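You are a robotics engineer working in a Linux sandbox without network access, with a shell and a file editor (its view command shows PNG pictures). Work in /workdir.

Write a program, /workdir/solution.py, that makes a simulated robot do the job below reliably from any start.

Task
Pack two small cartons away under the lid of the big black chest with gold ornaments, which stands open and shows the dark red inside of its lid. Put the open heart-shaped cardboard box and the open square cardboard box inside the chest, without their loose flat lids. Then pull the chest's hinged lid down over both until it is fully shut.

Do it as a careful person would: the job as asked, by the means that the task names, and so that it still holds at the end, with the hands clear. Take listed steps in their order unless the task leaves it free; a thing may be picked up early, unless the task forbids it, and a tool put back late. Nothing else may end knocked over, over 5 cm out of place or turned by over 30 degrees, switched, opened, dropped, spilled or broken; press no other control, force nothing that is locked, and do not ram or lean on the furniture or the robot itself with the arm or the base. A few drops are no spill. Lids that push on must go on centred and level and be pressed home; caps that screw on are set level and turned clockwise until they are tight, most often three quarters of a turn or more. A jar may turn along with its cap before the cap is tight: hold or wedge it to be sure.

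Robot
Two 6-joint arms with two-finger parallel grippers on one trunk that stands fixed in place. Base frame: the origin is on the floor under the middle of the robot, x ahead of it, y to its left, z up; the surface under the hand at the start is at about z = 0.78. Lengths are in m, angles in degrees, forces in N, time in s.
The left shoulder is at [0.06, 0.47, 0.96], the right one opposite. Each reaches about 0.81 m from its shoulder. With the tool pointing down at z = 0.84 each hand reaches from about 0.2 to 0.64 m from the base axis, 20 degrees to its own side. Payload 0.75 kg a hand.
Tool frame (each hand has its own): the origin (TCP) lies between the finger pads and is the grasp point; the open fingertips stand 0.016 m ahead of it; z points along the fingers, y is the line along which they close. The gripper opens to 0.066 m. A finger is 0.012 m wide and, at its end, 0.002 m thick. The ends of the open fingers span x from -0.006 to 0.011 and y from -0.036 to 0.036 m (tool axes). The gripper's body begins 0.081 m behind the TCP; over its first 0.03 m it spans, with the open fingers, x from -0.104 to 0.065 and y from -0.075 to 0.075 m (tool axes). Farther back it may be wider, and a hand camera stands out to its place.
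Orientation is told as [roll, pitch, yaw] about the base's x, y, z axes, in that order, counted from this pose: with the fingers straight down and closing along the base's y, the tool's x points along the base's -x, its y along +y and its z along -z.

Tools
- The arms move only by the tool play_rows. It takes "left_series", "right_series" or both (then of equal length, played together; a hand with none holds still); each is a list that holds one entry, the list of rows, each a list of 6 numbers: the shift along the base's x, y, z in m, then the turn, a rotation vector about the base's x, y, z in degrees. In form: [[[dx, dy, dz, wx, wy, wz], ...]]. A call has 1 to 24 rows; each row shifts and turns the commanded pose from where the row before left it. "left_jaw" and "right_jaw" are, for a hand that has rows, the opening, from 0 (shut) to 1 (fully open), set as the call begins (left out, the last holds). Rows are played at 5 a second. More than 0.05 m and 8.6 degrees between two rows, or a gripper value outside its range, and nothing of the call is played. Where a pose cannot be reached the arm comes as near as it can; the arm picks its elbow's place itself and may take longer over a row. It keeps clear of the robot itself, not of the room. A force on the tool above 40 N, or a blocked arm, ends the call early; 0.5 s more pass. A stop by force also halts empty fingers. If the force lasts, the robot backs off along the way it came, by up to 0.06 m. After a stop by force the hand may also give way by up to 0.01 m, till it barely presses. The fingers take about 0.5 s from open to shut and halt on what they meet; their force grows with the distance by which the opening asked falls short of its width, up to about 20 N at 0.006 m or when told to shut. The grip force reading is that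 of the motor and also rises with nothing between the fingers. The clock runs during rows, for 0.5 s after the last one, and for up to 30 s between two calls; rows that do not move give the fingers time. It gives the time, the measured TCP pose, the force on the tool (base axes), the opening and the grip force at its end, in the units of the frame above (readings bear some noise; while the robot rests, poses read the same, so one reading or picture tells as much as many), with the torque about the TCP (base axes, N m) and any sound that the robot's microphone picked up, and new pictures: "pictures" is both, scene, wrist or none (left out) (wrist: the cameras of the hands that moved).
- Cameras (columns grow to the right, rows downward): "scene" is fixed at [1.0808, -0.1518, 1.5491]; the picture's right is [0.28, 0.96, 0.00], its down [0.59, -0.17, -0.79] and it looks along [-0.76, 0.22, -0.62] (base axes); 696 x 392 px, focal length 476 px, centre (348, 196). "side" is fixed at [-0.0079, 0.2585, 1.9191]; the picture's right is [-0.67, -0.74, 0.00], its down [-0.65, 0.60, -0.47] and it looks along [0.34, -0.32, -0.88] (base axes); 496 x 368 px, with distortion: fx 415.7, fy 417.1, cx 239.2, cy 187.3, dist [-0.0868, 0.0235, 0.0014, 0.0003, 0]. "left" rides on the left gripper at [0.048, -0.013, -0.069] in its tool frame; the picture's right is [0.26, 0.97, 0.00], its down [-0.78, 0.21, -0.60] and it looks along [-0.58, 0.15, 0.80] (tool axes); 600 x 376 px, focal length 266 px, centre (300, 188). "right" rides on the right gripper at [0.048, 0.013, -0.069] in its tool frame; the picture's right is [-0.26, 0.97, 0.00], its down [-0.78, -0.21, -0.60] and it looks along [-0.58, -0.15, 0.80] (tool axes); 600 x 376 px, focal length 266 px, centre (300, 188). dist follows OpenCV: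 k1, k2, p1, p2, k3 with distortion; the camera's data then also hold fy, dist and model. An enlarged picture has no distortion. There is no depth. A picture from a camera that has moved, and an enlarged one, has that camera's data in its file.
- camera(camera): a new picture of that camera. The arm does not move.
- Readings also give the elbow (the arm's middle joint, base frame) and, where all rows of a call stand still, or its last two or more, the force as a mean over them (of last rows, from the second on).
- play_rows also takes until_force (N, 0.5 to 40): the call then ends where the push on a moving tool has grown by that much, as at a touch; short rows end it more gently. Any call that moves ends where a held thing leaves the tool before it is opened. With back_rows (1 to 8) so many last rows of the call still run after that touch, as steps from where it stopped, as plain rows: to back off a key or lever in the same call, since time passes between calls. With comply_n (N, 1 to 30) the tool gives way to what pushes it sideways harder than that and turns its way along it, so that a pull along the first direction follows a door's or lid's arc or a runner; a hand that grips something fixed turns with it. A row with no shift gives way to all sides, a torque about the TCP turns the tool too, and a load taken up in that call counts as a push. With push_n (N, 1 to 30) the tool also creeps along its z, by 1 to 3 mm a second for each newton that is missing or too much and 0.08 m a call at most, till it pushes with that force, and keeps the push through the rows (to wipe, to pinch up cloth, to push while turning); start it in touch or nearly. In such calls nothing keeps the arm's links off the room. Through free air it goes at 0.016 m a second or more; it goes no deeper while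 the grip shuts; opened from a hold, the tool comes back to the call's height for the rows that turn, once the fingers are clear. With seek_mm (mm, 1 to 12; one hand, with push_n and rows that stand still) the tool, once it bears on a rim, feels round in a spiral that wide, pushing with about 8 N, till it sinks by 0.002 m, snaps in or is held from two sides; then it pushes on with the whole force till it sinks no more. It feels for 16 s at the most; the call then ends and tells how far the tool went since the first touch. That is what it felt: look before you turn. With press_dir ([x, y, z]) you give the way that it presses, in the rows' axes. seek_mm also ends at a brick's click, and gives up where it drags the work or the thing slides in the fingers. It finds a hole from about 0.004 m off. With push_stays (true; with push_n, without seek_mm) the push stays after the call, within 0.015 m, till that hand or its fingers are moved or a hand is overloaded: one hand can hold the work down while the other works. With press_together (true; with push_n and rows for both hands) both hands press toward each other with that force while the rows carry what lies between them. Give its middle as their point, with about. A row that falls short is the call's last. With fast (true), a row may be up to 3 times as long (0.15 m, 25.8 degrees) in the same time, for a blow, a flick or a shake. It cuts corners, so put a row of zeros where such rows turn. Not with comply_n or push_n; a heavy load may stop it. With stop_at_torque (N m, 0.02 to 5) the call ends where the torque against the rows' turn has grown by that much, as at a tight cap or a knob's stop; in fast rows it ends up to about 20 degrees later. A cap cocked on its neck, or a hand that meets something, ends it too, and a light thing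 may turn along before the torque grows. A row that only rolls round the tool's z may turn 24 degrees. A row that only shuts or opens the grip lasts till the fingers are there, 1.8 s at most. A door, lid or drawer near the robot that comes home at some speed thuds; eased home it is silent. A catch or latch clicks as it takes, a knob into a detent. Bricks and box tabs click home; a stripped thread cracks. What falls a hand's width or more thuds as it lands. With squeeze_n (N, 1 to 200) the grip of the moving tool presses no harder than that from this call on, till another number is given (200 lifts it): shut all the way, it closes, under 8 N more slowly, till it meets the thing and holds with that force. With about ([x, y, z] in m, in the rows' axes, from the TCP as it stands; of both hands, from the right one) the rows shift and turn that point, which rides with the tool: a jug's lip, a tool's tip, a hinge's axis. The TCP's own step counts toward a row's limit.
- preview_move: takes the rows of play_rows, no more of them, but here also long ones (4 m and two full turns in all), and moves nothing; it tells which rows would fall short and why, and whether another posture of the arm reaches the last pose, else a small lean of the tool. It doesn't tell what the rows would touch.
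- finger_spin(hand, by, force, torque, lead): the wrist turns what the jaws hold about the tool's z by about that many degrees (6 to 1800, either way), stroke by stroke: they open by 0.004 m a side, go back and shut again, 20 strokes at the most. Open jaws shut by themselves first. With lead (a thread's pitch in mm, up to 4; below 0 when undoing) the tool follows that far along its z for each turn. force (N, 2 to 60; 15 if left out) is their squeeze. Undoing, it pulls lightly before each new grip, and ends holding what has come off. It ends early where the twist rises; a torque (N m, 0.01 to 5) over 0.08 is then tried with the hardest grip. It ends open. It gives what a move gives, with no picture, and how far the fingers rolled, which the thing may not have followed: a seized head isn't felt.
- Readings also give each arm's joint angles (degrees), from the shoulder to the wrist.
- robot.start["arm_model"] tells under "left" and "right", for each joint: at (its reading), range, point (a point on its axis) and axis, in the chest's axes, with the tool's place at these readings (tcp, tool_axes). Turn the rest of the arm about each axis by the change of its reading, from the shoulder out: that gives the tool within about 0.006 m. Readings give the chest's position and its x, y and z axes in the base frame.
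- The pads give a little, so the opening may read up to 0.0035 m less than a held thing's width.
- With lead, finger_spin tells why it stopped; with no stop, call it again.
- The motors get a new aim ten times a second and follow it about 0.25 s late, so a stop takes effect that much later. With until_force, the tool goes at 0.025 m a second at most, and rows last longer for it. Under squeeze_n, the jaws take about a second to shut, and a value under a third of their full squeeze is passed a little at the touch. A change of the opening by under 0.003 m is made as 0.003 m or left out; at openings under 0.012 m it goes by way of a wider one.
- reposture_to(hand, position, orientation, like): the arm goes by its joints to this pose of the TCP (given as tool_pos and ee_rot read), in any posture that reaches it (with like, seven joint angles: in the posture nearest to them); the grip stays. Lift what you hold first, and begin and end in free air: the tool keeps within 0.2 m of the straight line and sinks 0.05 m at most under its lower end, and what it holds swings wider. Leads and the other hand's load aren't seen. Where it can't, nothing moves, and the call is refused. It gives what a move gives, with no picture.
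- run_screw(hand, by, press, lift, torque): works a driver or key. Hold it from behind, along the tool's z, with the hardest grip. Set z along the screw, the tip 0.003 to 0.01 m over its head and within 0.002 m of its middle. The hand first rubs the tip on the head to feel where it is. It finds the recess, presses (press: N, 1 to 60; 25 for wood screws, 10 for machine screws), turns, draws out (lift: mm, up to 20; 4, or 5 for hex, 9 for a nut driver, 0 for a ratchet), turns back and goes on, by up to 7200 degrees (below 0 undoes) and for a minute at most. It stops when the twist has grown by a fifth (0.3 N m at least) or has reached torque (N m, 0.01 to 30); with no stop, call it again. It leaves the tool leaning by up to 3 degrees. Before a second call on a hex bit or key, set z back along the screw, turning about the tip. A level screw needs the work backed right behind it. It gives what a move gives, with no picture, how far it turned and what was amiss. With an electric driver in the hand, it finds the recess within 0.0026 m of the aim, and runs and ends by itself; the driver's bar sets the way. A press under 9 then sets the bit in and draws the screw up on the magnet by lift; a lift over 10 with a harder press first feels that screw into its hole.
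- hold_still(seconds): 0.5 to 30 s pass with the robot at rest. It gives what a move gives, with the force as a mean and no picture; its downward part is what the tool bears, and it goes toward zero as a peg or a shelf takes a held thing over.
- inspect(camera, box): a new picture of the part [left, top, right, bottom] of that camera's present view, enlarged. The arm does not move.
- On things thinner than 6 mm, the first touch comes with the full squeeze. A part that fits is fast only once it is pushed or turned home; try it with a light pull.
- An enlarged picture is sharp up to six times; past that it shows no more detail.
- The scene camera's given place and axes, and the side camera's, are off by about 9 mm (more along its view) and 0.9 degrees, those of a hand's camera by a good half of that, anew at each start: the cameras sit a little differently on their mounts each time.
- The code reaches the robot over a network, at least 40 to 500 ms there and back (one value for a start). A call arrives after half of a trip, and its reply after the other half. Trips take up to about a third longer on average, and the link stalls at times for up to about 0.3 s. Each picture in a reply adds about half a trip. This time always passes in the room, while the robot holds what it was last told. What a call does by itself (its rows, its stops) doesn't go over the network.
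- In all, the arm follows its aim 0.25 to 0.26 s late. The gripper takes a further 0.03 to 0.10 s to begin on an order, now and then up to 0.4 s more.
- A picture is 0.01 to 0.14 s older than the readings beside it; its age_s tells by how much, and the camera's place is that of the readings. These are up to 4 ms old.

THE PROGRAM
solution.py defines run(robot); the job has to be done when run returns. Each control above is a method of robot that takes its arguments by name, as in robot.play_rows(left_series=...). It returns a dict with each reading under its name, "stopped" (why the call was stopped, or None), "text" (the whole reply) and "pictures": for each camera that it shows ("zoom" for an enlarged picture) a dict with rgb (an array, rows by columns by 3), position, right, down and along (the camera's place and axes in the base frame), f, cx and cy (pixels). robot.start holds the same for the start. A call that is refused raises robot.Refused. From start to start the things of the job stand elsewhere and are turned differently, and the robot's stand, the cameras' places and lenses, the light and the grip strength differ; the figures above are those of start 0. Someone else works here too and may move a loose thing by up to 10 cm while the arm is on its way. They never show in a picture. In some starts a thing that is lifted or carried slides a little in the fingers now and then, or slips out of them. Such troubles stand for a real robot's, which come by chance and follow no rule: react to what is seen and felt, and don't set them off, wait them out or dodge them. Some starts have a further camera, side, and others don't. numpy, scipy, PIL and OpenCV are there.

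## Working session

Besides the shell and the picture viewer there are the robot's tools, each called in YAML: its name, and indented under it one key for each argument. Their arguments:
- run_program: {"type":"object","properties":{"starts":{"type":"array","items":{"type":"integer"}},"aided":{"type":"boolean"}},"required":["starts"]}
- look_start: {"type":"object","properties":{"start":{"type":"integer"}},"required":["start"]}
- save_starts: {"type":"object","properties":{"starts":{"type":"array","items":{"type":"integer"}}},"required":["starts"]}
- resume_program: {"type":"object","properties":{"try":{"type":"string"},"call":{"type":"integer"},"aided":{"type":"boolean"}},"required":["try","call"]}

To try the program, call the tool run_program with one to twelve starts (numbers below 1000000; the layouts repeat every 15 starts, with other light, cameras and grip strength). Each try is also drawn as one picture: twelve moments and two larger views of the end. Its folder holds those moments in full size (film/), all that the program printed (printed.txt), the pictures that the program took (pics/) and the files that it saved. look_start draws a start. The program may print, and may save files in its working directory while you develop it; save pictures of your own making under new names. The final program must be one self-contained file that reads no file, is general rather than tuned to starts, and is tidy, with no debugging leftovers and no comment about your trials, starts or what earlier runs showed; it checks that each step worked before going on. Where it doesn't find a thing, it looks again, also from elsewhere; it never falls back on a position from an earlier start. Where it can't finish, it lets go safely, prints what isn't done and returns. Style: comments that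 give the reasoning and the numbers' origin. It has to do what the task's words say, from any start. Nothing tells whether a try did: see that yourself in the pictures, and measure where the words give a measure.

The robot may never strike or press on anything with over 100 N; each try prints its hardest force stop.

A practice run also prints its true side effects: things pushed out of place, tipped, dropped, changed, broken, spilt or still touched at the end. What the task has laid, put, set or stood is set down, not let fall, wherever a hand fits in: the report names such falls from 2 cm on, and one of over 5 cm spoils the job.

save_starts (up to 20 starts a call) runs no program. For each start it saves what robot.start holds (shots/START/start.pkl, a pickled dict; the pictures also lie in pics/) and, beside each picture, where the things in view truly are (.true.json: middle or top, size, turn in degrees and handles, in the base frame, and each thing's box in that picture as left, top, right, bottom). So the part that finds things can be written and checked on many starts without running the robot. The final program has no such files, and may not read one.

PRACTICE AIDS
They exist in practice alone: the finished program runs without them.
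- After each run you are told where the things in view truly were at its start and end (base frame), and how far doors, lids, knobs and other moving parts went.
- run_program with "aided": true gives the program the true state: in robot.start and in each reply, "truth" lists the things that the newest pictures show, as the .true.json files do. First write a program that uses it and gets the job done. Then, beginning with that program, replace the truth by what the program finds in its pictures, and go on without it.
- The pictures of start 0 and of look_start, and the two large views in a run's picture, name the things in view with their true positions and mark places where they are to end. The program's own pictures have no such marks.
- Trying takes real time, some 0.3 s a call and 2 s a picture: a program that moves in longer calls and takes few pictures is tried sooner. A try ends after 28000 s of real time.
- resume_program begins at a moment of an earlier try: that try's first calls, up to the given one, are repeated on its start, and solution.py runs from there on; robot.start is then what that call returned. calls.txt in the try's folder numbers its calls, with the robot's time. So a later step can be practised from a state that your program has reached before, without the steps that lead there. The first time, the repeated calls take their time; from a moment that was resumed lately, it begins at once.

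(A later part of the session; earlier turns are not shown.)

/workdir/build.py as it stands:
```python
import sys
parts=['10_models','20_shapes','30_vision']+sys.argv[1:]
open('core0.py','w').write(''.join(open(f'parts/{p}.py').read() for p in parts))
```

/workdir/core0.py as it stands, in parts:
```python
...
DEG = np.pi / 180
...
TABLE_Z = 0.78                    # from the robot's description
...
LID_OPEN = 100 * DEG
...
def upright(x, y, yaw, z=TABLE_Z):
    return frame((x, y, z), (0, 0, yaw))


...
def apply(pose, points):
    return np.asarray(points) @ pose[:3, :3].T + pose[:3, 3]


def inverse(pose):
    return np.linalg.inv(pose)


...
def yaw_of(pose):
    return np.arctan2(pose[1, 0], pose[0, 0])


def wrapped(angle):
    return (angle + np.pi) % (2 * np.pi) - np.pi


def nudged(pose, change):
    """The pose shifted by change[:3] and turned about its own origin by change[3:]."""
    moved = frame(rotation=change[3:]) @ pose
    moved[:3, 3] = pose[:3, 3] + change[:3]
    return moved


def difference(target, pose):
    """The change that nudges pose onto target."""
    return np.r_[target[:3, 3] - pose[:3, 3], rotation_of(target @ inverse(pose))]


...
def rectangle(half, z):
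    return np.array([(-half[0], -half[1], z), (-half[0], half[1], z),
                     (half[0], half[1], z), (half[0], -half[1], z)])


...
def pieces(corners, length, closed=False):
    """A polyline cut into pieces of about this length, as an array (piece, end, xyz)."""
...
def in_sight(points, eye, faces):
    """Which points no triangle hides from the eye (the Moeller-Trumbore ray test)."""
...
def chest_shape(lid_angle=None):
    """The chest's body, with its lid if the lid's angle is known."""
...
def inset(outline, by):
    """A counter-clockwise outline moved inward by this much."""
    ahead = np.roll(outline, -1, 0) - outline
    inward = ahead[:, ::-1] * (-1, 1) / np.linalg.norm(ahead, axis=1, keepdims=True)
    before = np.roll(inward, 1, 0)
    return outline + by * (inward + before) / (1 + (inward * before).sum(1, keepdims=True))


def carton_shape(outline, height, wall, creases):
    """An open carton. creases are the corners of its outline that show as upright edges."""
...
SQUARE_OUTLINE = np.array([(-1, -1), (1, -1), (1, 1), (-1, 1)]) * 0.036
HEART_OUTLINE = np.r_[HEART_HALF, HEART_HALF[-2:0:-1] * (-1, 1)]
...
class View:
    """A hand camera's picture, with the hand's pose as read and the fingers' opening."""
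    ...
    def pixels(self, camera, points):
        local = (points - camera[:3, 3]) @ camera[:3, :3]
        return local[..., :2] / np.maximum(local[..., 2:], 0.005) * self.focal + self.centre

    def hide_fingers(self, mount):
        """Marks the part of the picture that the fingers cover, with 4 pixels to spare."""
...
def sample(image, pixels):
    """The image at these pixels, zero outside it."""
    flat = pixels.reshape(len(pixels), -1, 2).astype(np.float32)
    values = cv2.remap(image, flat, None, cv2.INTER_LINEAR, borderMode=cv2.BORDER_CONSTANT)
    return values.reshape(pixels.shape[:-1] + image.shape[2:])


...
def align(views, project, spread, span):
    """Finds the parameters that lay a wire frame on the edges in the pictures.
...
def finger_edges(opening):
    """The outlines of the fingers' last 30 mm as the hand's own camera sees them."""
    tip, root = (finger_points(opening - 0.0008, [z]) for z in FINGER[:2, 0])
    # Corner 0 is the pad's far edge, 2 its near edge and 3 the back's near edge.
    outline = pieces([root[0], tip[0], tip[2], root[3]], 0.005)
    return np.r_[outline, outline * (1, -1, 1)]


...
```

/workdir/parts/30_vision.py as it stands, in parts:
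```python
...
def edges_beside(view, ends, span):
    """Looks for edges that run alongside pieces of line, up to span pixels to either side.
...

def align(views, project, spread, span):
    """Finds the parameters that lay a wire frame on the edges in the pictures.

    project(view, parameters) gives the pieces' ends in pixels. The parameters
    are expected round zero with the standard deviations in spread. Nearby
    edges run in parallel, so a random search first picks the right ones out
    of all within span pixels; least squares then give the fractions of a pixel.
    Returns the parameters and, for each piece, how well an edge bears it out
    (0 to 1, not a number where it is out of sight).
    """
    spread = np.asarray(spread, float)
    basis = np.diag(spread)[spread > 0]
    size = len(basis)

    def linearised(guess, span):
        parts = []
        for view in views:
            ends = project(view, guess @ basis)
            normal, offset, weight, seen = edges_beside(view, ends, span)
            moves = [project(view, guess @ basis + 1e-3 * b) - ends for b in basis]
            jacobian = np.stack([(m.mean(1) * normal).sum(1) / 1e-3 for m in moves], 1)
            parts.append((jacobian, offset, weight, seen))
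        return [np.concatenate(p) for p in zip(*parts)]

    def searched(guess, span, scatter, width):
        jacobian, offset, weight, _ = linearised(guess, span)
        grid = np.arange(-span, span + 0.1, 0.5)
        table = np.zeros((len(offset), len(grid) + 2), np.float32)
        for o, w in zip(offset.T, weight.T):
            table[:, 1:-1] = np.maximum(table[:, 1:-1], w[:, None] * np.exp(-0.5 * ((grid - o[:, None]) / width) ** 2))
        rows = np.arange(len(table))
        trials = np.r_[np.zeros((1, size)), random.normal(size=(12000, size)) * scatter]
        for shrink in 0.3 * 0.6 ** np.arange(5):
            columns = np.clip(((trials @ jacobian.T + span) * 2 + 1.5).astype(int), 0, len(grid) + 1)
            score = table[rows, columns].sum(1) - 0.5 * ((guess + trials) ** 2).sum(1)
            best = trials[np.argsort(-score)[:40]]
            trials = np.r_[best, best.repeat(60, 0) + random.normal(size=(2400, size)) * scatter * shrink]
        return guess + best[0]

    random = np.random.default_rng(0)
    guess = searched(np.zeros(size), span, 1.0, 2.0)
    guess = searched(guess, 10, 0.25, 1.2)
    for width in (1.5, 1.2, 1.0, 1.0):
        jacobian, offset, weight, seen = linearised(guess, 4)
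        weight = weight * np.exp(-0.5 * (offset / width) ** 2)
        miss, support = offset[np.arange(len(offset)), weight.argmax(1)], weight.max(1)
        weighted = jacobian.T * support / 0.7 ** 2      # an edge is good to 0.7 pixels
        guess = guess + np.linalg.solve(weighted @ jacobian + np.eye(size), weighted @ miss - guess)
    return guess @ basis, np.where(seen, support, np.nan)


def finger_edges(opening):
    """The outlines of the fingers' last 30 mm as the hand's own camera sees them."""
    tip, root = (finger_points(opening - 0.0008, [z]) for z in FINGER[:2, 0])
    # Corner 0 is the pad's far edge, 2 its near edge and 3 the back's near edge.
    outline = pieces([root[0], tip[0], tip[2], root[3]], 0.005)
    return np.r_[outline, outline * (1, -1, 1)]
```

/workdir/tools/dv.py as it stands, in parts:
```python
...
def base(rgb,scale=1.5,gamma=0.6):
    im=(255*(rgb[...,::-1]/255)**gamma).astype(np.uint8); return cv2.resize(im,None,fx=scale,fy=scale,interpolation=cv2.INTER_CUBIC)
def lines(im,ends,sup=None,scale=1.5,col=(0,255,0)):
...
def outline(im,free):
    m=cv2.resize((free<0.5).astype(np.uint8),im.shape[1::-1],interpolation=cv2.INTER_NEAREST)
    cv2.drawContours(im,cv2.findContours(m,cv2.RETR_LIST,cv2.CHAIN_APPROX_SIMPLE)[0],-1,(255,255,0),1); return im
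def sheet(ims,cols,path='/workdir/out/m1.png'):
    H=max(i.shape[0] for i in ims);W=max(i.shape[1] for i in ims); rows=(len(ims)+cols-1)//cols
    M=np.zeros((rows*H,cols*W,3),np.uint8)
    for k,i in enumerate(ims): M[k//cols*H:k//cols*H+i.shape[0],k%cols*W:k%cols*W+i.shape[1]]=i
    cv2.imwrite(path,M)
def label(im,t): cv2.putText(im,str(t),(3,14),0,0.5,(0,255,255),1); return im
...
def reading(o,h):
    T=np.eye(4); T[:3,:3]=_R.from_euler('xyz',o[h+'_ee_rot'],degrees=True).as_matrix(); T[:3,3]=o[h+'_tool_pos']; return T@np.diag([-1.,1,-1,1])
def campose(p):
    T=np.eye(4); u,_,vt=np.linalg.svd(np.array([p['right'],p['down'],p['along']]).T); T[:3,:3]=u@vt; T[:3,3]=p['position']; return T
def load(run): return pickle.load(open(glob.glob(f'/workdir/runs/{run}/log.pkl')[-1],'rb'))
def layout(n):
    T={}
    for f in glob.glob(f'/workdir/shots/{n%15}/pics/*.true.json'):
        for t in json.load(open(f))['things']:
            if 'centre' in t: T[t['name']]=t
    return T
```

View /workdir/out/m1.png

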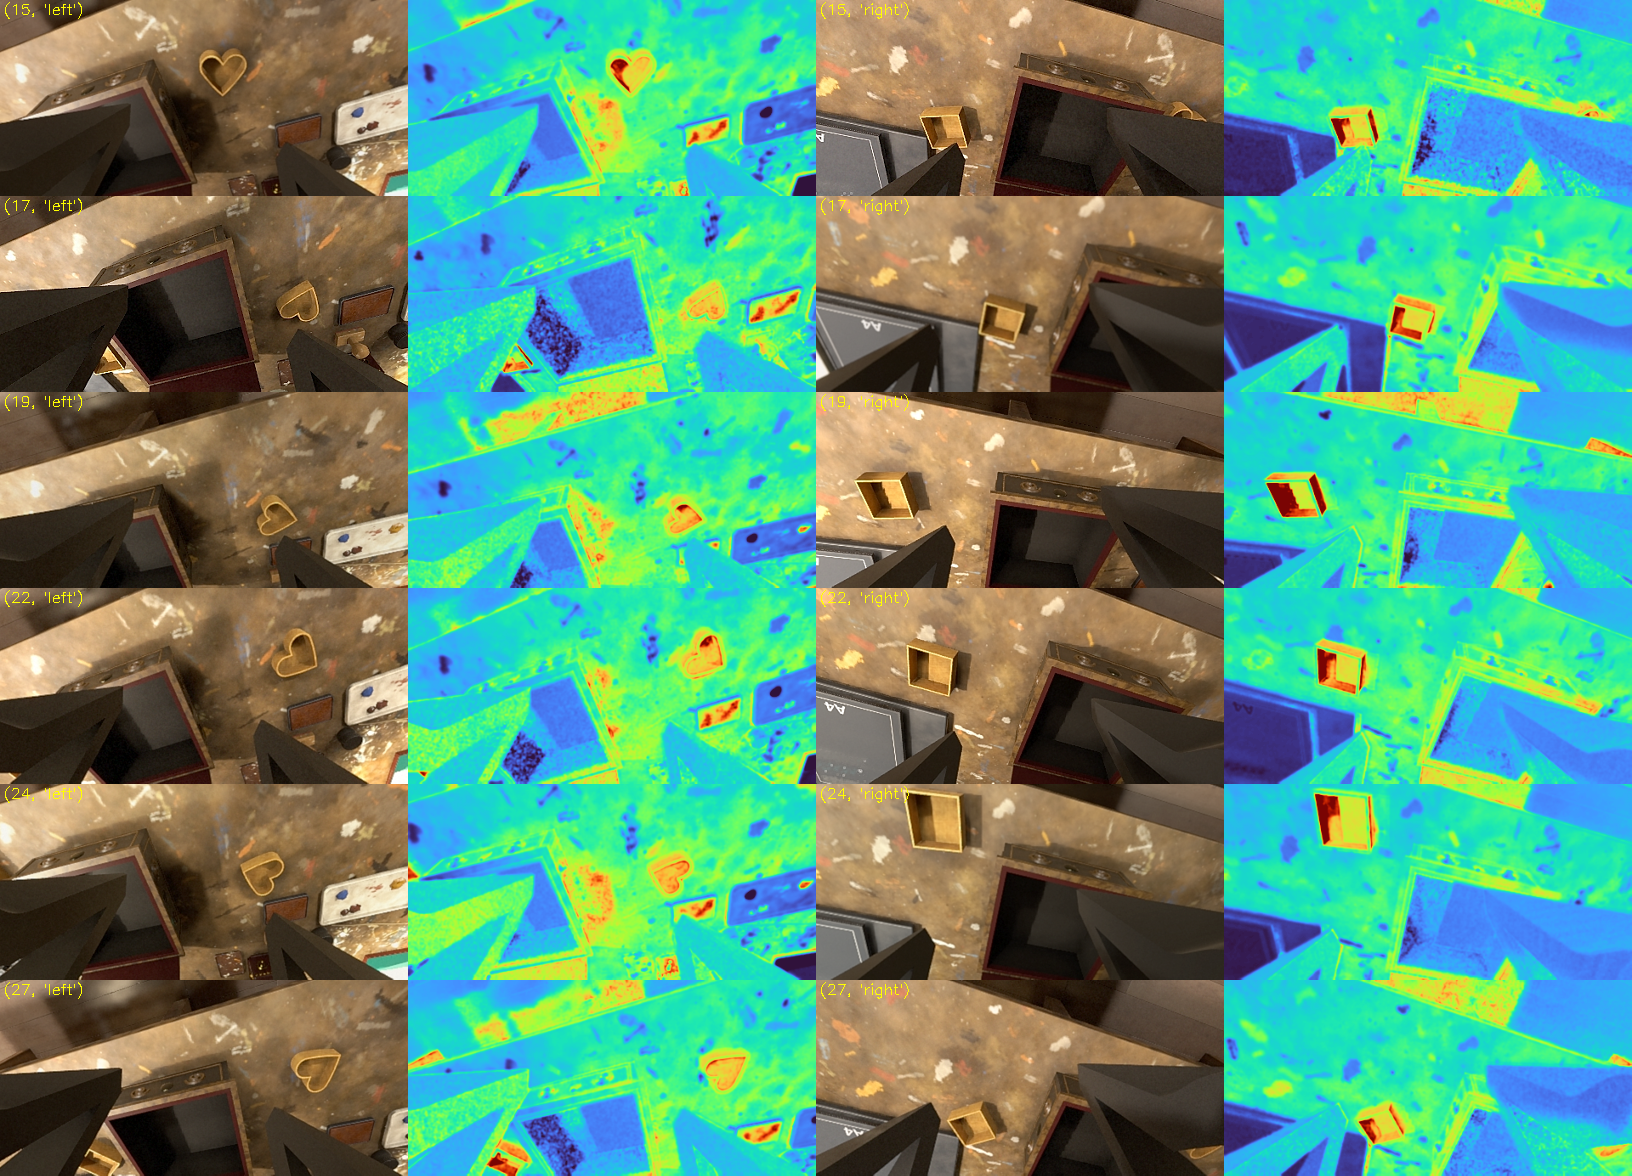

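```bash
cd /workdir && cat > parts/35_find.py <<'E'
def edge_maps(view, slack):
    """For each of 8 directions, how clear an edge runs that way within slack pixels."""
    x, y = np.meshgrid(np.arange(-6, 7), np.arange(-6, 7))
    maps = []
    for angle in np.arange(8) * np.pi / 8:
        along, across = x * np.cos(angle) + y * np.sin(angle), y * np.cos(angle) - x * np.sin(angle)
        kernel = across * np.exp(-0.5 * (across / 0.8) ** 2 - 0.5 * (along / 2.5) ** 2)
        slope = np.linalg.norm(cv2.filter2D(view.image, -1, kernel / (kernel * across).sum()), axis=2)
        maps.append(cv2.dilate(slope ** 2 / (slope ** 2 + 0.08 ** 2), np.ones((2 * slack + 1,) * 2)))
    # Clutter answers in all directions, a true edge not across itself.
    return np.array(maps) - 0.5 * np.roll(maps, 4, 0)


def grid(middle, half_size, step):
    """Places (x, y) that cover a rectangle."""
    axes = [m + np.arange(-h, h + step / 2, step) for m, h in zip(middle, half_size)]
    return np.array(list(itertools.product(*axes)))


def sweep(view, camera, edges, places, yaws, z, slack, count):
    """Tries level edges at all these places and yaws; gives the best few poses, 2 cm apart."""
    maps = np.pad(edge_maps(view, slack) * view.free, ((0, 0), (1, 1), (1, 1)))
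    last = np.array(maps.shape[:0:-1]) - 1
    shifts = (np.c_[places, np.zeros(len(places))] @ camera[:3, :3]).astype(np.float32)
    scores = []
    for yaw in yaws:
        local = apply(inverse(camera) @ upright(0, 0, yaw, z), edges).astype(np.float32)
        middle, run = local.mean(1) + shifts[:, None], local[:, 1] - local[:, 0]
        ray = middle[..., :2] / np.maximum(middle[..., 2:], 0.005)
        run = run[:, :2] - ray * run[:, 2:]
        direction = np.round(np.arctan2(run[..., 1], run[..., 0]) * 8 / np.pi).astype(int) % 8
        pixel = np.clip(ray * view.focal + view.centre + 1.5, 0, last).astype(int)
        scores.append(maps[direction, pixel[..., 1], pixel[..., 0]].mean(1))
    scores, poses = np.array(scores), []
    while len(poses) < count and scores.max() > 0:
        which, where = np.unravel_index(scores.argmax(), scores.shape)
        poses.append(upright(*places[where], yaws[which], z))
        scores[:, np.linalg.norm(places - places[where], axis=1) < 0.02] = 0
    return poses


def ochre(view, camera, points):
    """How much yellower than blue the picture is at these points, as a logarithm."""
    colour = sample(view.image, view.pixels(camera, points))
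    return colour[..., :2].mean(-1) - colour[..., 2]


E
sed -i "s/'30_vision'\]/'30_vision','35_find']/" build.py; python build.py 40_arm0
cat > tools/tchest.py <<'E'
from dv import *
from core0 import *
S=chest_shape(LID_OPEN); ims=[]; ERR={}
for n in range(15,30):
    L=load(f'0*_start{n}'); c=layout(n)['black chest']['centre']; true=upright(c[0],c[1],0); line=f'{n}'
    for h in('left','right'):
        O=[o for _,k,o in L if h in o.get('pictures',{})]
        V=[View(o['pictures'][h],reading(o,h),o[h+'_gripper_width']) for o in O]
        m0=inverse(V[0].reading)@campose(O[0]['pictures'][h])
        x,sup=align([V[0],V[2]],lambda v,x:v.pixels(nudged(m0,x),finger_edges(v.opening)),[.004]*3+[.005]*3,50); mount=nudged(m0,x)
        line+=f' | m{np.round(x[:3]*1000).astype(int)} {np.nanmean(sup):.2f}'
        for i in(1,2):
            v=V[i]; v.hide_fingers(mount); cam=v.reading@mount; t=time.time()
            C=sweep(v,cam,S.edges[S.key],grid((.45,0),(.16,.24),.006),np.arange(-32,33,4)*DEG,TABLE_Z,2,4); res=[]
            for P in C:
                E=apply(P,S.edges); vis=in_sight(E.mean(1),cam[:3,3],apply(P,S.faces)); E=E[vis]
                f=lambda v,x:v.pixels(nudged(v.reading,x[:6])@mount,apply(nudged(P,x[6:])@inverse(P),E))
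                x,sup=align([v],f,[.003]*3+[.04]*3+[.01,.01,0,0,0,.04],20)
                res.append((np.nansum(sup),np.nanmean(sup[S.key[vis]]),np.isfinite(sup).sum(),nudged(P,x[6:]),x,f(v,x),sup))
            ok=[np.linalg.norm(r[3][:2,3]-true[:2,3])<0.03 for r in res]; b=int(np.argmax([r[0] for r in res])); r=res[b]
            false=max([q[0] for q,o in zip(res,ok) if not o]+[0])
            line+=f' {"OK" if ok[b] else "BAD"}{b} {r[0]:.0f}/{r[2]} k{r[1]:.2f} f{false:.0f}'
            if not ok[b]: ims.append(label(outline(lines(base(O[i]['pictures'][h]['rgb'],1),r[5],r[6],1),v.free),(n,h,i)))
            if i==1: ERR[n,h]=(mount,difference(true@inverse(r[3])@nudged(v.reading,r[4][:6]),v.reading))
    print(line)
print(time.time()-t); pickle.dump(ERR,open('/workdir/out/ERR.pkl','wb'))
X=np.array([e[1] for e in ERR.values()]); print(np.round(X[:,:3].mean(0)*1000,1),np.round(X[:,:3].std(0)*1000,1),np.round(X[:,3:].mean(0)/DEG,1),np.round(X[:,3:].std(0)/DEG,1),np.abs(X[:,3:]).max(0)/DEG)
if ims: sheet(ims[:6],3)
E
rm -f out/m1.png; python tools/tchest.py
```

```text
15 | m[ 0 -2  2] 0.79 OK2 97/134 k0.80 f0 OK0 75/111 k0.68 f40 | m[ 4 -5 -1] 0.89 OK0 87/115 k0.77 f56 OK0 94/124 k0.79 f64
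16 | m[ 2 -1  0] 0.83 OK3 101/130 k0.83 f41 OK2 83/106 k0.88 f45 | m[-5 -3  6] 0.85 OK0 68/95 k0.75 f0 BAD2 95/128 k0.75 f95
17 | m[-6 -2  7] 0.90 OK0 90/105 k0.92 f65 OK0 94/115 k0.92 f58 | m[-5  3  1] 0.79 BAD1 60/105 k0.65 f60 BAD3 38/124 k0.33 f38
18 | m[0 4 6] 0.80 OK2 87/130 k0.69 f41 OK0 83/117 k0.73 f48 | m[-8 -2  3] 0.73 OK2 69/102 k0.72 f0 OK0 86/120 k0.78 f46
19 | m[ 2 -3  0] 0.78 OK1 97/130 k0.86 f0 OK0 62/82 k0.77 f48 | m[-3 -2  0] 0.88 OK1 53/78 k0.71 f42 OK0 90/113 k0.78 f63
20 | m[-4  1 -4] 0.83 OK0 68/91 k0.86 f54 OK0 77/113 k0.74 f51 | m[ 5 -1 -7] 0.86 OK3 93/132 k0.71 f69 BAD0 56/155 k0.33 f56
21 | m[-1  2 -1] 0.80 OK0 66/95 k0.76 f36 OK0 83/104 k0.86 f41 | m[1 0 3] 0.83 OK0 92/133 k0.73 f75 OK0 86/118 k0.84 f42
22 | m[  6   4 -12] 0.90 OK0 90/119 k0.83 f45 OK3 88/112 k0.83 f51 | m[ 6  2 -8] 0.87 OK0 92/132 k0.76 f31 OK0 101/134 k0.80 f43
23 | m[-5 -6 -2] 0.81 BAD0 84/101 k0.91 f84 OK0 95/115 k0.90 f44 | m[ 3 -3 -5] 0.89 OK0 94/122 k0.79 f78 OK0 85/110 k0.85 f44
24 | m[ 0  2 -6] 0.82 OK1 75/118 k0.72 f75 BAD0 63/110 k0.64 f63 | m[0 8 1] 0.81 OK0 83/124 k0.70 f57 OK0 75/101 k0.76 f43
25 | m[ 10  -6 -11] 0.82 OK0 107/138 k0.83 f42 OK0 98/129 k0.81 f45 | m[-3 -3 -1] 0.80 OK0 74/111 k0.70 f50 OK1 92/126 k0.75 f49
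26 | m[ 3  1 -1] 0.87 OK0 104/128 k0.91 f66 OK2 95/119 k0.90 f0 | m[-4 -1 -1] 0.86 OK0 63/84 k0.81 f44 OK0 97/123 k0.83 f77
27 | m[-3  3 -3] 0.82 OK0 53/66 k0.88 f33 OK3 104/131 k0.83 f0 | m[-9  1  0] 0.80 OK2 57/80 k0.76 f42 OK3 64/94 k0.68 f43
28 | m[-1  1  2] 0.82 OK0 90/122 k0.82 f41 OK0 81/102 k0.85 f44 | m[-4  4  6] 0.75 OK0 84/130 k0.68 f67 OK1 85/122 k0.73 f36
29 | m[-6 -1 10] 0.78 OK0 94/124 k0.82 f47 OK0 83/107 k0.86 f51 | m[-2  5  2] 0.84 OK0 96/131 k0.79 f73 OK0 94/131 k0.80 f53
0.7508156299591064
[ 1.   1.5 -0.1] [10.1  6.   2.4] [ 0.8  0.1 -1.1] [1.4 1.7 2.1] [3.28147111 4.35811053 5.12820994]
```

View /workdir/out/m1.png

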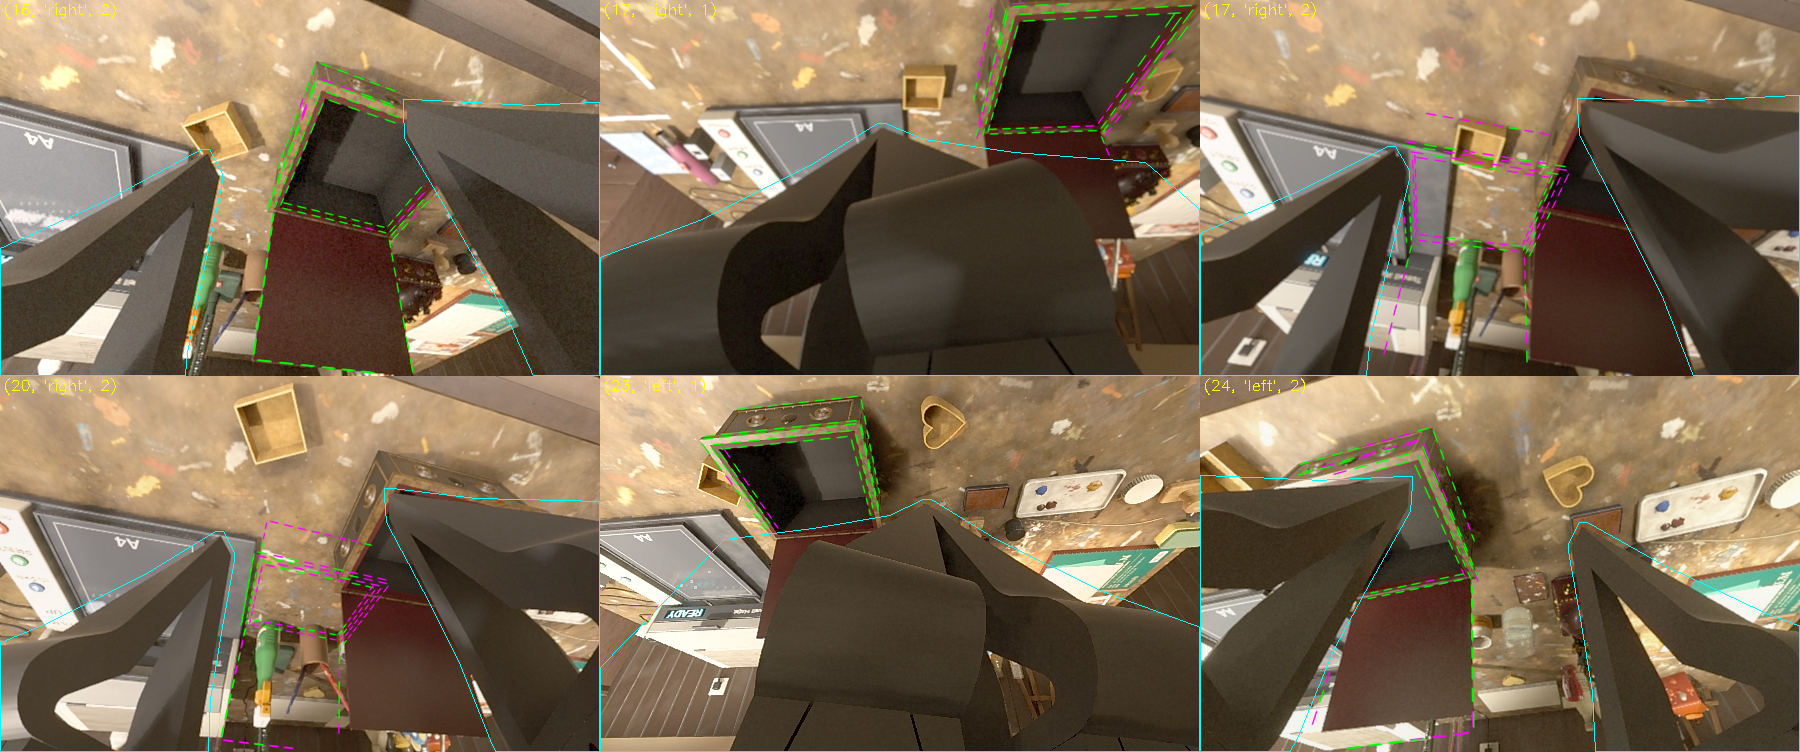

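```bash
cd /workdir && python - <<'E'
s=open('parts/30_vision.py').read()
a=s.index('def align('); b=s.index('def finger_edges')
new='''def align(views, project, spread, span):
    """Finds the parameters that lay a wire frame on the edges in the pictures.

    project(view, parameters) gives the pieces' ends in pixels. The parameters
    are expected round zero with the standard deviations in spread, and the
    edges within span pixels. Returns the parameters and, for each piece, how
    well an edge bears it out (0 to 1; not a number where it is out of sight).
    """
    basis = np.diag(spread)[np.asarray(spread) > 0]
    size, random = len(basis), np.random.default_rng(0)

    def measure(guess, span):
        """How the pieces move with the parameters, and the edges beside them."""
        parts = []
        for view in views:
            ends = project(view, guess @ basis)
            normal, offset, weight, seen = edges_beside(view, ends, span)
            moves = [project(view, guess @ basis + 1e-3 * b) - ends for b in basis]
            jacobian = np.stack([(m.mean(1) * normal).sum(1) / 1e-3 for m in moves], 1)
            parts.append((jacobian, offset, weight, seen))
        return [np.concatenate(p) for p in zip(*parts)]

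    def improve(guess, span, tries):
        """Many edges run side by side, so least squares start from many random tries."""
        jacobian, offset, weight, seen = measure(guess, span)
        jacobian[~weight.any(1)] = 0
        shifts, rows = np.arange(-span - 3, span + 3.1, 0.5), np.arange(len(offset))

        def matcher(width):
            match = weight[:, None] * np.exp(-0.5 * ((shifts[:, None] - offset[:, None]) / width) ** 2)
            support, target = match.max(2), np.take_along_axis(offset, match.argmax(2), 1)

            def matches(steps):
                columns = np.clip(((steps @ jacobian.T - shifts[0]) * 2 + 0.5).astype(int), 0, len(shifts) - 1)
                return support[rows, columns], target[rows, columns]
            return matches

        # The tries are drawn so that most of them stay inside the span.
        tight = np.eye(size) + jacobian.T @ jacobian / (1 + weight.any(1).sum()) / (span / 3) ** 2
        steps = random.multivariate_normal(np.zeros(size), np.linalg.inv(tight), tries)
        steps[0] = 0
        for width, keep in ((2.5, 300), (1.5, 100), (1.0, 30), (1.0, 1)):
            matches = matcher(width)
            score = matches(steps)[0].sum(1) - 0.5 * ((guess + steps) ** 2).sum(1)
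            steps = steps[np.argsort(-score)[:keep]]
            for _ in range(3):
                support, target = matches(steps)
                weighted = jacobian.T * support[:, None] / 0.7 ** 2     # an edge is good to 0.7 pixels
                steps = np.linalg.solve(weighted @ jacobian + np.eye(size),
                                        weighted @ target[..., None] - guess[:, None])[..., 0]
        return guess + steps[0], np.where(seen, matches(steps)[0][0], np.nan)

    guess = np.zeros(size)
    for span, tries in ((span, 12000), (min(span, 12), 4000), (4, 1)):
        guess, support = improve(guess, span, tries)
    return guess @ basis, support


'''
open('parts/30_vision.py','w').write(s[:a]+new+s[b:])
E
python build.py 40_arm0; sed -i 's/\[.01,.01,0,0,0,.04\],20)/[.03,.03,0,0,0,.06],20)/; s/<0.03 for r in res/<0.04 for r in res/' tools/tchest.py; rm -f out/m1.png; python tools/tchest.py | sed 's/m\[[^]]*\] //g'
```

```text
15 | 0.79 OK0 97/134 k0.80 f0 OK1 75/109 k0.67 f42 | 0.89 OK1 88/122 k0.78 f59 OK2 95/125 k0.79 f63
16 | 0.83 OK0 101/131 k0.83 f44 OK1 83/106 k0.87 f44 | 0.85 OK0 68/95 k0.75 f0 OK1 95/128 k0.75 f42
17 | 0.90 OK0 90/105 k0.92 f50 OK0 95/116 k0.92 f65 | 0.79 OK1 68/107 k0.68 f0 BAD3 36/122 k0.31 f36
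18 | 0.80 OK3 88/130 k0.69 f42 OK2 84/117 k0.76 f48 | 0.73 OK0 68/102 k0.71 f0 OK0 86/120 k0.78 f49
19 | 0.78 OK0 98/130 k0.86 f0 OK0 63/82 k0.78 f50 | 0.88 OK1 58/79 k0.80 f42 OK1 90/113 k0.78 f0
20 | 0.83 OK1 68/92 k0.85 f34 OK0 79/113 k0.77 f53 | 0.86 OK2 93/132 k0.70 f0 OK1 61/92 k0.55 f57
21 | 0.80 OK0 67/91 k0.85 f38 OK2 90/112 k0.87 f42 | 0.83 OK1 103/135 k0.79 f0 OK2 87/118 k0.84 f39
22 | 0.90 OK2 90/119 k0.84 f47 OK0 89/113 k0.84 f52 | 0.87 OK2 97/133 k0.76 f36 OK0 102/134 k0.81 f42
23 | 0.81 OK0 84/101 k0.91 f43 OK0 93/115 k0.90 f45 | 0.89 OK2 95/122 k0.79 f0 OK0 85/110 k0.85 f46
24 | 0.82 OK2 84/118 k0.83 f0 OK0 81/112 k0.77 f50 | 0.82 OK0 83/124 k0.70 f0 OK0 75/101 k0.77 f44
25 | 0.82 OK0 107/138 k0.83 f52 OK1 101/129 k0.83 f44 | 0.80 OK1 74/111 k0.71 f0 OK1 92/126 k0.76 f52
26 | 0.87 OK0 104/128 k0.91 f0 OK3 95/119 k0.90 f0 | 0.86 OK0 63/84 k0.81 f0 OK2 97/123 k0.83 f48
27 | 0.82 OK0 52/66 k0.88 f34 OK1 105/131 k0.83 f0 | 0.88 OK2 59/82 k0.76 f44 OK0 59/85 k0.66 f48
28 | 0.82 OK2 90/122 k0.82 f51 OK0 81/102 k0.85 f45 | 0.74 OK1 84/130 k0.69 f67 OK1 85/122 k0.72 f38
29 | 0.78 OK0 93/124 k0.82 f51 OK0 82/107 k0.86 f54 | 0.84 OK0 96/131 k0.79 f0 OK0 96/131 k0.84 f60
0.832449197769165
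[-0.9  1.  -0.6] [6.9 4.7 2.2] [ 0.8 -0.3 -1.1] [1.5 1.9 2.1] [3.35009818 4.4605872  5.1305286 ]
```

```bash
cd /workdir && cat > tools/tbox.py <<'E'
from dv import *
from core0 import *
ERR=pickle.load(open('/workdir/out/ERR.pkl','rb'))
K={'heart box':(HEART_OUTLINE,.028,.0026,[0,12],np.arange(0,360,15)),'square box':(SQUARE_OUTLINE,.035,.003,range(4),np.arange(0,90,10))}
CH=chest_shape(LID_OPEN); rows=[]
disc=np.array([(x,y,0) for x in np.linspace(-.024,.024,5) for y in np.linspace(-.024,.024,5) if np.hypot(x,y)<.028])
t0=time.time()
for n in range(15,30):
    L=load(f'0*_start{n}'); T=layout(n); c=T['black chest']['centre']; chest=upright(c[0],c[1],0)
    for h,name in(('left','heart box'),('right','square box')):
        O=[o for _,k,o in L if h in o.get('pictures',{})]; mount,err=ERR[n,h]
        out,H,w,cr,yaws=K[name]; S=carton_shape(out,H,w,cr)
        for i in(0,1,2,3,5):
            if i>=len(O): continue
            o=O[i]; v=View(o['pictures'][h],reading(o,h),o[h+'_gripper_width']); v.hide_fingers(mount); tool=nudged(v.reading,err); cam=tool@mount
            P=grid((.42,0),(.22,.46),.004); pts=np.c_[P,np.full(len(P),TABLE_Z+H)][:,None]+disc
            fr=sample(v.free,v.pixels(cam,pts)); oc=(ochre(v,cam,pts)*fr).sum(1)/(fr.sum(1)+3)
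            far=np.abs(apply(inverse(chest),pts[:,0]-disc[0])[:,:2]).max(1)>0.135
            P=P[np.argsort(-oc*far)[:2000]]
            C=sweep(v,cam,S.edges[S.key],P,yaws*DEG,TABLE_Z,1 if i<5 else 3,4)
            for k,Q in enumerate(C):
                E=apply(Q,S.edges); vis=in_sight(E.mean(1),cam[:3,3],np.r_[apply(Q,S.faces),apply(chest,CH.faces)]); E=S.edges[vis]
                if vis.sum()<10: continue
                f=lambda v,x:v.pixels(nudged(tool,x[:6])@mount,apply(nudged(Q,x[6:]),E))
                x,sup=align([v],f,[.0025]*3+[.02]*3+[.005,.005,0,0,0,.12],8)
                Q2=nudged(Q,x[6:]); cam2=nudged(tool,x[:6])@mount; key=S.key[vis]
                ring=lambda by:apply(Q2,pieces(np.c_[inset(out,by),np.full(len(out),H)],.006,True).mean(1))
                mid=pieces(np.c_[inset(out,w/2),np.full(len(out),H)],.006,True); nrm=np.cross(mid[:,1]-mid[:,0],[0,0,1]); nrm/=np.linalg.norm(nrm,axis=1)[:,None]
                px=v.pixels(cam2,apply(Q2,mid.mean(1)[:,None]+nrm[:,None]*np.array([-.005,0,.005])[:,None])); ok=sample(v.free,px).min(1)>.99; I=sample(v.image,px)[ok]
                if ok.sum()<3: continue
                lum=I[...,:2].mean(-1); ridge=np.median(lum[:,1]-lum[:,[0,2]].mean(1)); rimoc=np.median((lum-I[...,2])[:,1])
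                d=np.linalg.norm(apply(Q2,[0,-.0054*(h=='left'),0])[:2]-T[name]['centre'][:2]); dy=wrapped((yaw_of(Q2)-T[name]['yaw']*DEG)*(1 if h=='left' else 4))/(1 if h=='left' else 4)/DEG
                rows.append(dict(n=n,h=h,i=i,k=k,d=d,dy=dy,key=np.nanmean(sup[key]),all=np.nanmean(sup),seen=np.isfinite(sup[key]).sum()/S.key.sum(),ridge=ridge,oc=rimoc,ends=f(v,x),sup=sup,Q=Q2))
pickle.dump(rows,open('/workdir/out/box.pkl','wb')); print(time.time()-t0)
E
cat > tools/tbox2.py <<'E'
from dv import *
R=pickle.load(open('/workdir/out/box.pkl','rb')); np.set_printoptions(precision=2,suppress=True,linewidth=200)
for h in('left','right'):
  for i in(0,1,2,3,5):
    r=[x for x in R if x['h']==h and x['i']==i and x['seen']>0.55]; T=[x for x in r if x['d']<.015 and abs(x['dy'])<10]; F=[x for x in r if x['d']>=.015 or abs(x['dy'])>=10]
    q=lambda X,k,p:np.percentile([x[k] for x in X],p) if X else 0
    print(h,i,'n',len(set(x['n'] for x in T)),'first',sum(x['k']==0 for x in T),*[f"{k} T{q(T,k,[0,50])} F{q(F,k,[50,100])}" for k in('key','all','ridge','oc')],'d',q(T,'d',[50,100])*1000)
E
python tools/tbox.py 2>&1 | tail -3; python tools/tbox2.py
```

```text
62.550026178359985
left 0 n 11 first 11 key T[0.72 0.76] F[0.49 0.83] all T[0.67 0.74] F[0.44 0.82] ridge T[0.33 0.42] F[0.01 0.69] oc T[0.7 0.8] F[0.68 0.93] d [ 7.29 11.71]
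left 1 n 15 first 15 key T[0.63 0.76] F[0.49 0.72] all T[0.61 0.74] F[0.43 0.68] ridge T[0.2  0.45] F[0.   0.27] oc T[0.71 0.8 ] F[0.74 1.09] d [3.06 6.47]
left 2 n 15 first 15 key T[0.69 0.81] F[0.48 0.62] all T[0.65 0.74] F[0.43 0.59] ridge T[0.46 0.56] F[-0.    0.09] oc T[0.67 0.81] F[0.68 1.06] d [3.57 9.08]
left 3 n 14 first 14 key T[0.73 0.82] F[0.49 0.67] all T[0.69 0.77] F[0.44 0.6 ] ridge T[0.43 0.58] F[-0.    0.13] oc T[0.67 0.8 ] F[0.66 0.91] d [ 4.73 12.08]
left 5 n 12 first 12 key T[0.84 0.87] F[0.44 0.84] all T[0.75 0.8 ] F[0.38 0.7 ] ridge T[0.69 0.77] F[0.   0.85] oc T[0.7  0.81] F[0.64 0.84] d [ 6.31 14.39]
right 0 n 10 first 10 key T[0.63 0.73] F[0.41 0.76] all T[0.63 0.7 ] F[0.37 0.75] ridge T[0.28 0.46] F[0.   0.65] oc T[0.63 0.76] F[0.63 0.89] d [ 6.88 10.33]
right 1 n 14 first 13 key T[0.62 0.74] F[0.51 0.63] all T[0.65 0.71] F[0.43 0.51] ridge T[0.25 0.43] F[-0.    0.09] oc T[0.58 0.71] F[0.6  0.89] d [2.94 5.49]
right 2 n 15 first 15 key T[0.63 0.75] F[0.46 0.63] all T[0.64 0.74] F[0.41 0.47] ridge T[0.33 0.54] F[0.01 0.17] oc T[0.53 0.66] F[0.64 0.92] d [ 5.14 13.76]
right 3 n 13 first 12 key T[0.43 0.8 ] F[0.42 0.61] all T[0.32 0.77] F[0.38 0.5 ] ridge T[-0.01  0.53] F[0.   0.27] oc T[0.47 0.64] F[0.59 0.81] d [ 5.31 13.64]
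right 5 n 14 first 14 key T[0.77 0.88] F[0.34 0.81] all T[0.65 0.78] F[0.31 0.69] ridge T[0.49 0.61] F[0.   0.57] oc T[0.42 0.61] F[0.55 0.88] d [ 3.79 10.61]
```

```bash
cd /workdir/tools; python - <<'E'
from dv import *
R=pickle.load(open('/workdir/out/box.pkl','rb'))
for x in R:
    good=x['d']<.015 and abs(x['dy'])<10
    if x['seen']>.55 and ((not good and x['key']>.55 and x['ridge']>.12) or (good and (x['key']<.64 or x['ridge']<.28))): print(x['n'],x['h'],x['i'],x['k'],*[f'{k} {x[k]:.3f}' for k in('d','dy','key','all','seen','ridge','oc')])
ims=[]
for x in R:
    if x['i']==5 and x['k']==0 and x['n'] in(16,18,22,25):
        L=load(f"0*_start{x['n']}"); im=lines(base(L[5][2]['pictures'][x['h']]['rgb'],2.5),x['ends'],x['sup'],2.5); c=((x['ends'].mean((0,1))*2.5)).astype(int)
        im=np.pad(im,((200,200),(200,200),(0,0))); ims.append(label(im[c[1]:c[1]+400,c[0]:c[0]+400].copy(),x['n']))
sheet(ims,4)
E
```

```text
15 right 0 3 d 0.017 dy -0.111 key 0.760 all 0.750 seen 1.000 ridge 0.425 oc 0.795
16 right 1 0 d 0.001 dy 0.361 key 0.716 all 0.664 seen 1.000 ridge 0.245 oc 0.746
16 right 5 3 d 0.021 dy 1.858 key 0.602 all 0.531 seen 0.795 ridge 0.286 oc 0.596
17 left 1 0 d 0.003 dy -0.185 key 0.793 all 0.735 seen 1.000 ridge 0.263 oc 0.801
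17 left 5 0 d 0.017 dy 128.503 key 0.617 all 0.559 seen 0.854 ridge 0.672 oc 0.791
17 right 1 0 d 0.005 dy 1.270 key 0.617 all 0.669 seen 1.000 ridge 0.331 oc 0.796
17 right 2 0 d 0.007 dy 0.661 key 0.630 all 0.676 seen 1.000 ridge 0.328 oc 0.797
17 right 3 1 d 0.012 dy 1.025 key 0.425 all 0.316 seen 0.636 ridge -0.010 oc 0.784
18 left 0 0 d 0.018 dy -0.494 key 0.695 all 0.675 seen 1.000 ridge 0.688 oc 0.753
18 left 1 0 d 0.006 dy -2.233 key 0.626 all 0.609 seen 1.000 ridge 0.239 oc 0.776
18 left 5 0 d 0.021 dy 0.794 key 0.835 all 0.697 seen 0.917 ridge 0.850 oc 0.784
18 right 0 0 d 0.005 dy 0.360 key 0.690 all 0.627 seen 1.000 ridge 0.278 oc 0.755
19 left 1 0 d 0.004 dy 2.690 key 0.744 all 0.691 seen 1.000 ridge 0.201 oc 0.841
19 right 1 0 d 0.003 dy -0.616 key 0.712 all 0.734 seen 1.000 ridge 0.276 oc 0.723
21 right 0 2 d 0.019 dy 1.467 key 0.718 all 0.712 seen 1.000 ridge 0.650 oc 0.792
21 right 2 1 d 0.031 dy 0.419 key 0.627 all 0.472 seen 1.000 ridge 0.168 oc 0.680
22 left 0 0 d 0.025 dy 0.377 key 0.756 all 0.690 seen 0.917 ridge 0.497 oc 0.817
22 right 1 0 d 0.003 dy 1.258 key 0.744 all 0.706 seen 1.000 ridge 0.275 oc 0.882
22 right 3 3 d 0.014 dy -1.802 key 0.516 all 0.477 seen 1.000 ridge 0.092 oc 0.857
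23 left 0 0 d 0.020 dy -0.842 key 0.834 all 0.822 seen 1.000 ridge 0.611 oc 0.835
23 right 3 1 d 0.017 dy -0.618 key 0.609 all 0.478 seen 0.977 ridge 0.174 oc 0.704
24 left 0 2 d 0.019 dy -0.485 key 0.759 all 0.701 seen 1.000 ridge 0.267 oc 0.860
24 left 1 1 d 0.015 dy -0.499 key 0.721 all 0.684 seen 1.000 ridge 0.271 oc 0.861
26 right 0 1 d 0.015 dy -2.113 key 0.692 all 0.649 seen 0.750 ridge 0.612 oc 0.728
26 right 3 1 d 0.024 dy 2.427 key 0.584 all 0.436 seen 1.000 ridge 0.270 oc 0.617
26 right 5 0 d 0.015 dy 4.504 key 0.812 all 0.685 seen 0.955 ridge 0.570 oc 0.599
28 left 0 0 d 0.031 dy 0.575 key 0.737 all 0.668 seen 0.938 ridge 0.551 oc 0.737
28 right 0 0 d 0.008 dy -0.188 key 0.634 all 0.653 seen 1.000 ridge 0.439 oc 0.673
29 right 3 1 d 0.025 dy 1.467 key 0.566 all 0.474 seen 0.727 ridge 0.267 oc 0.623
```

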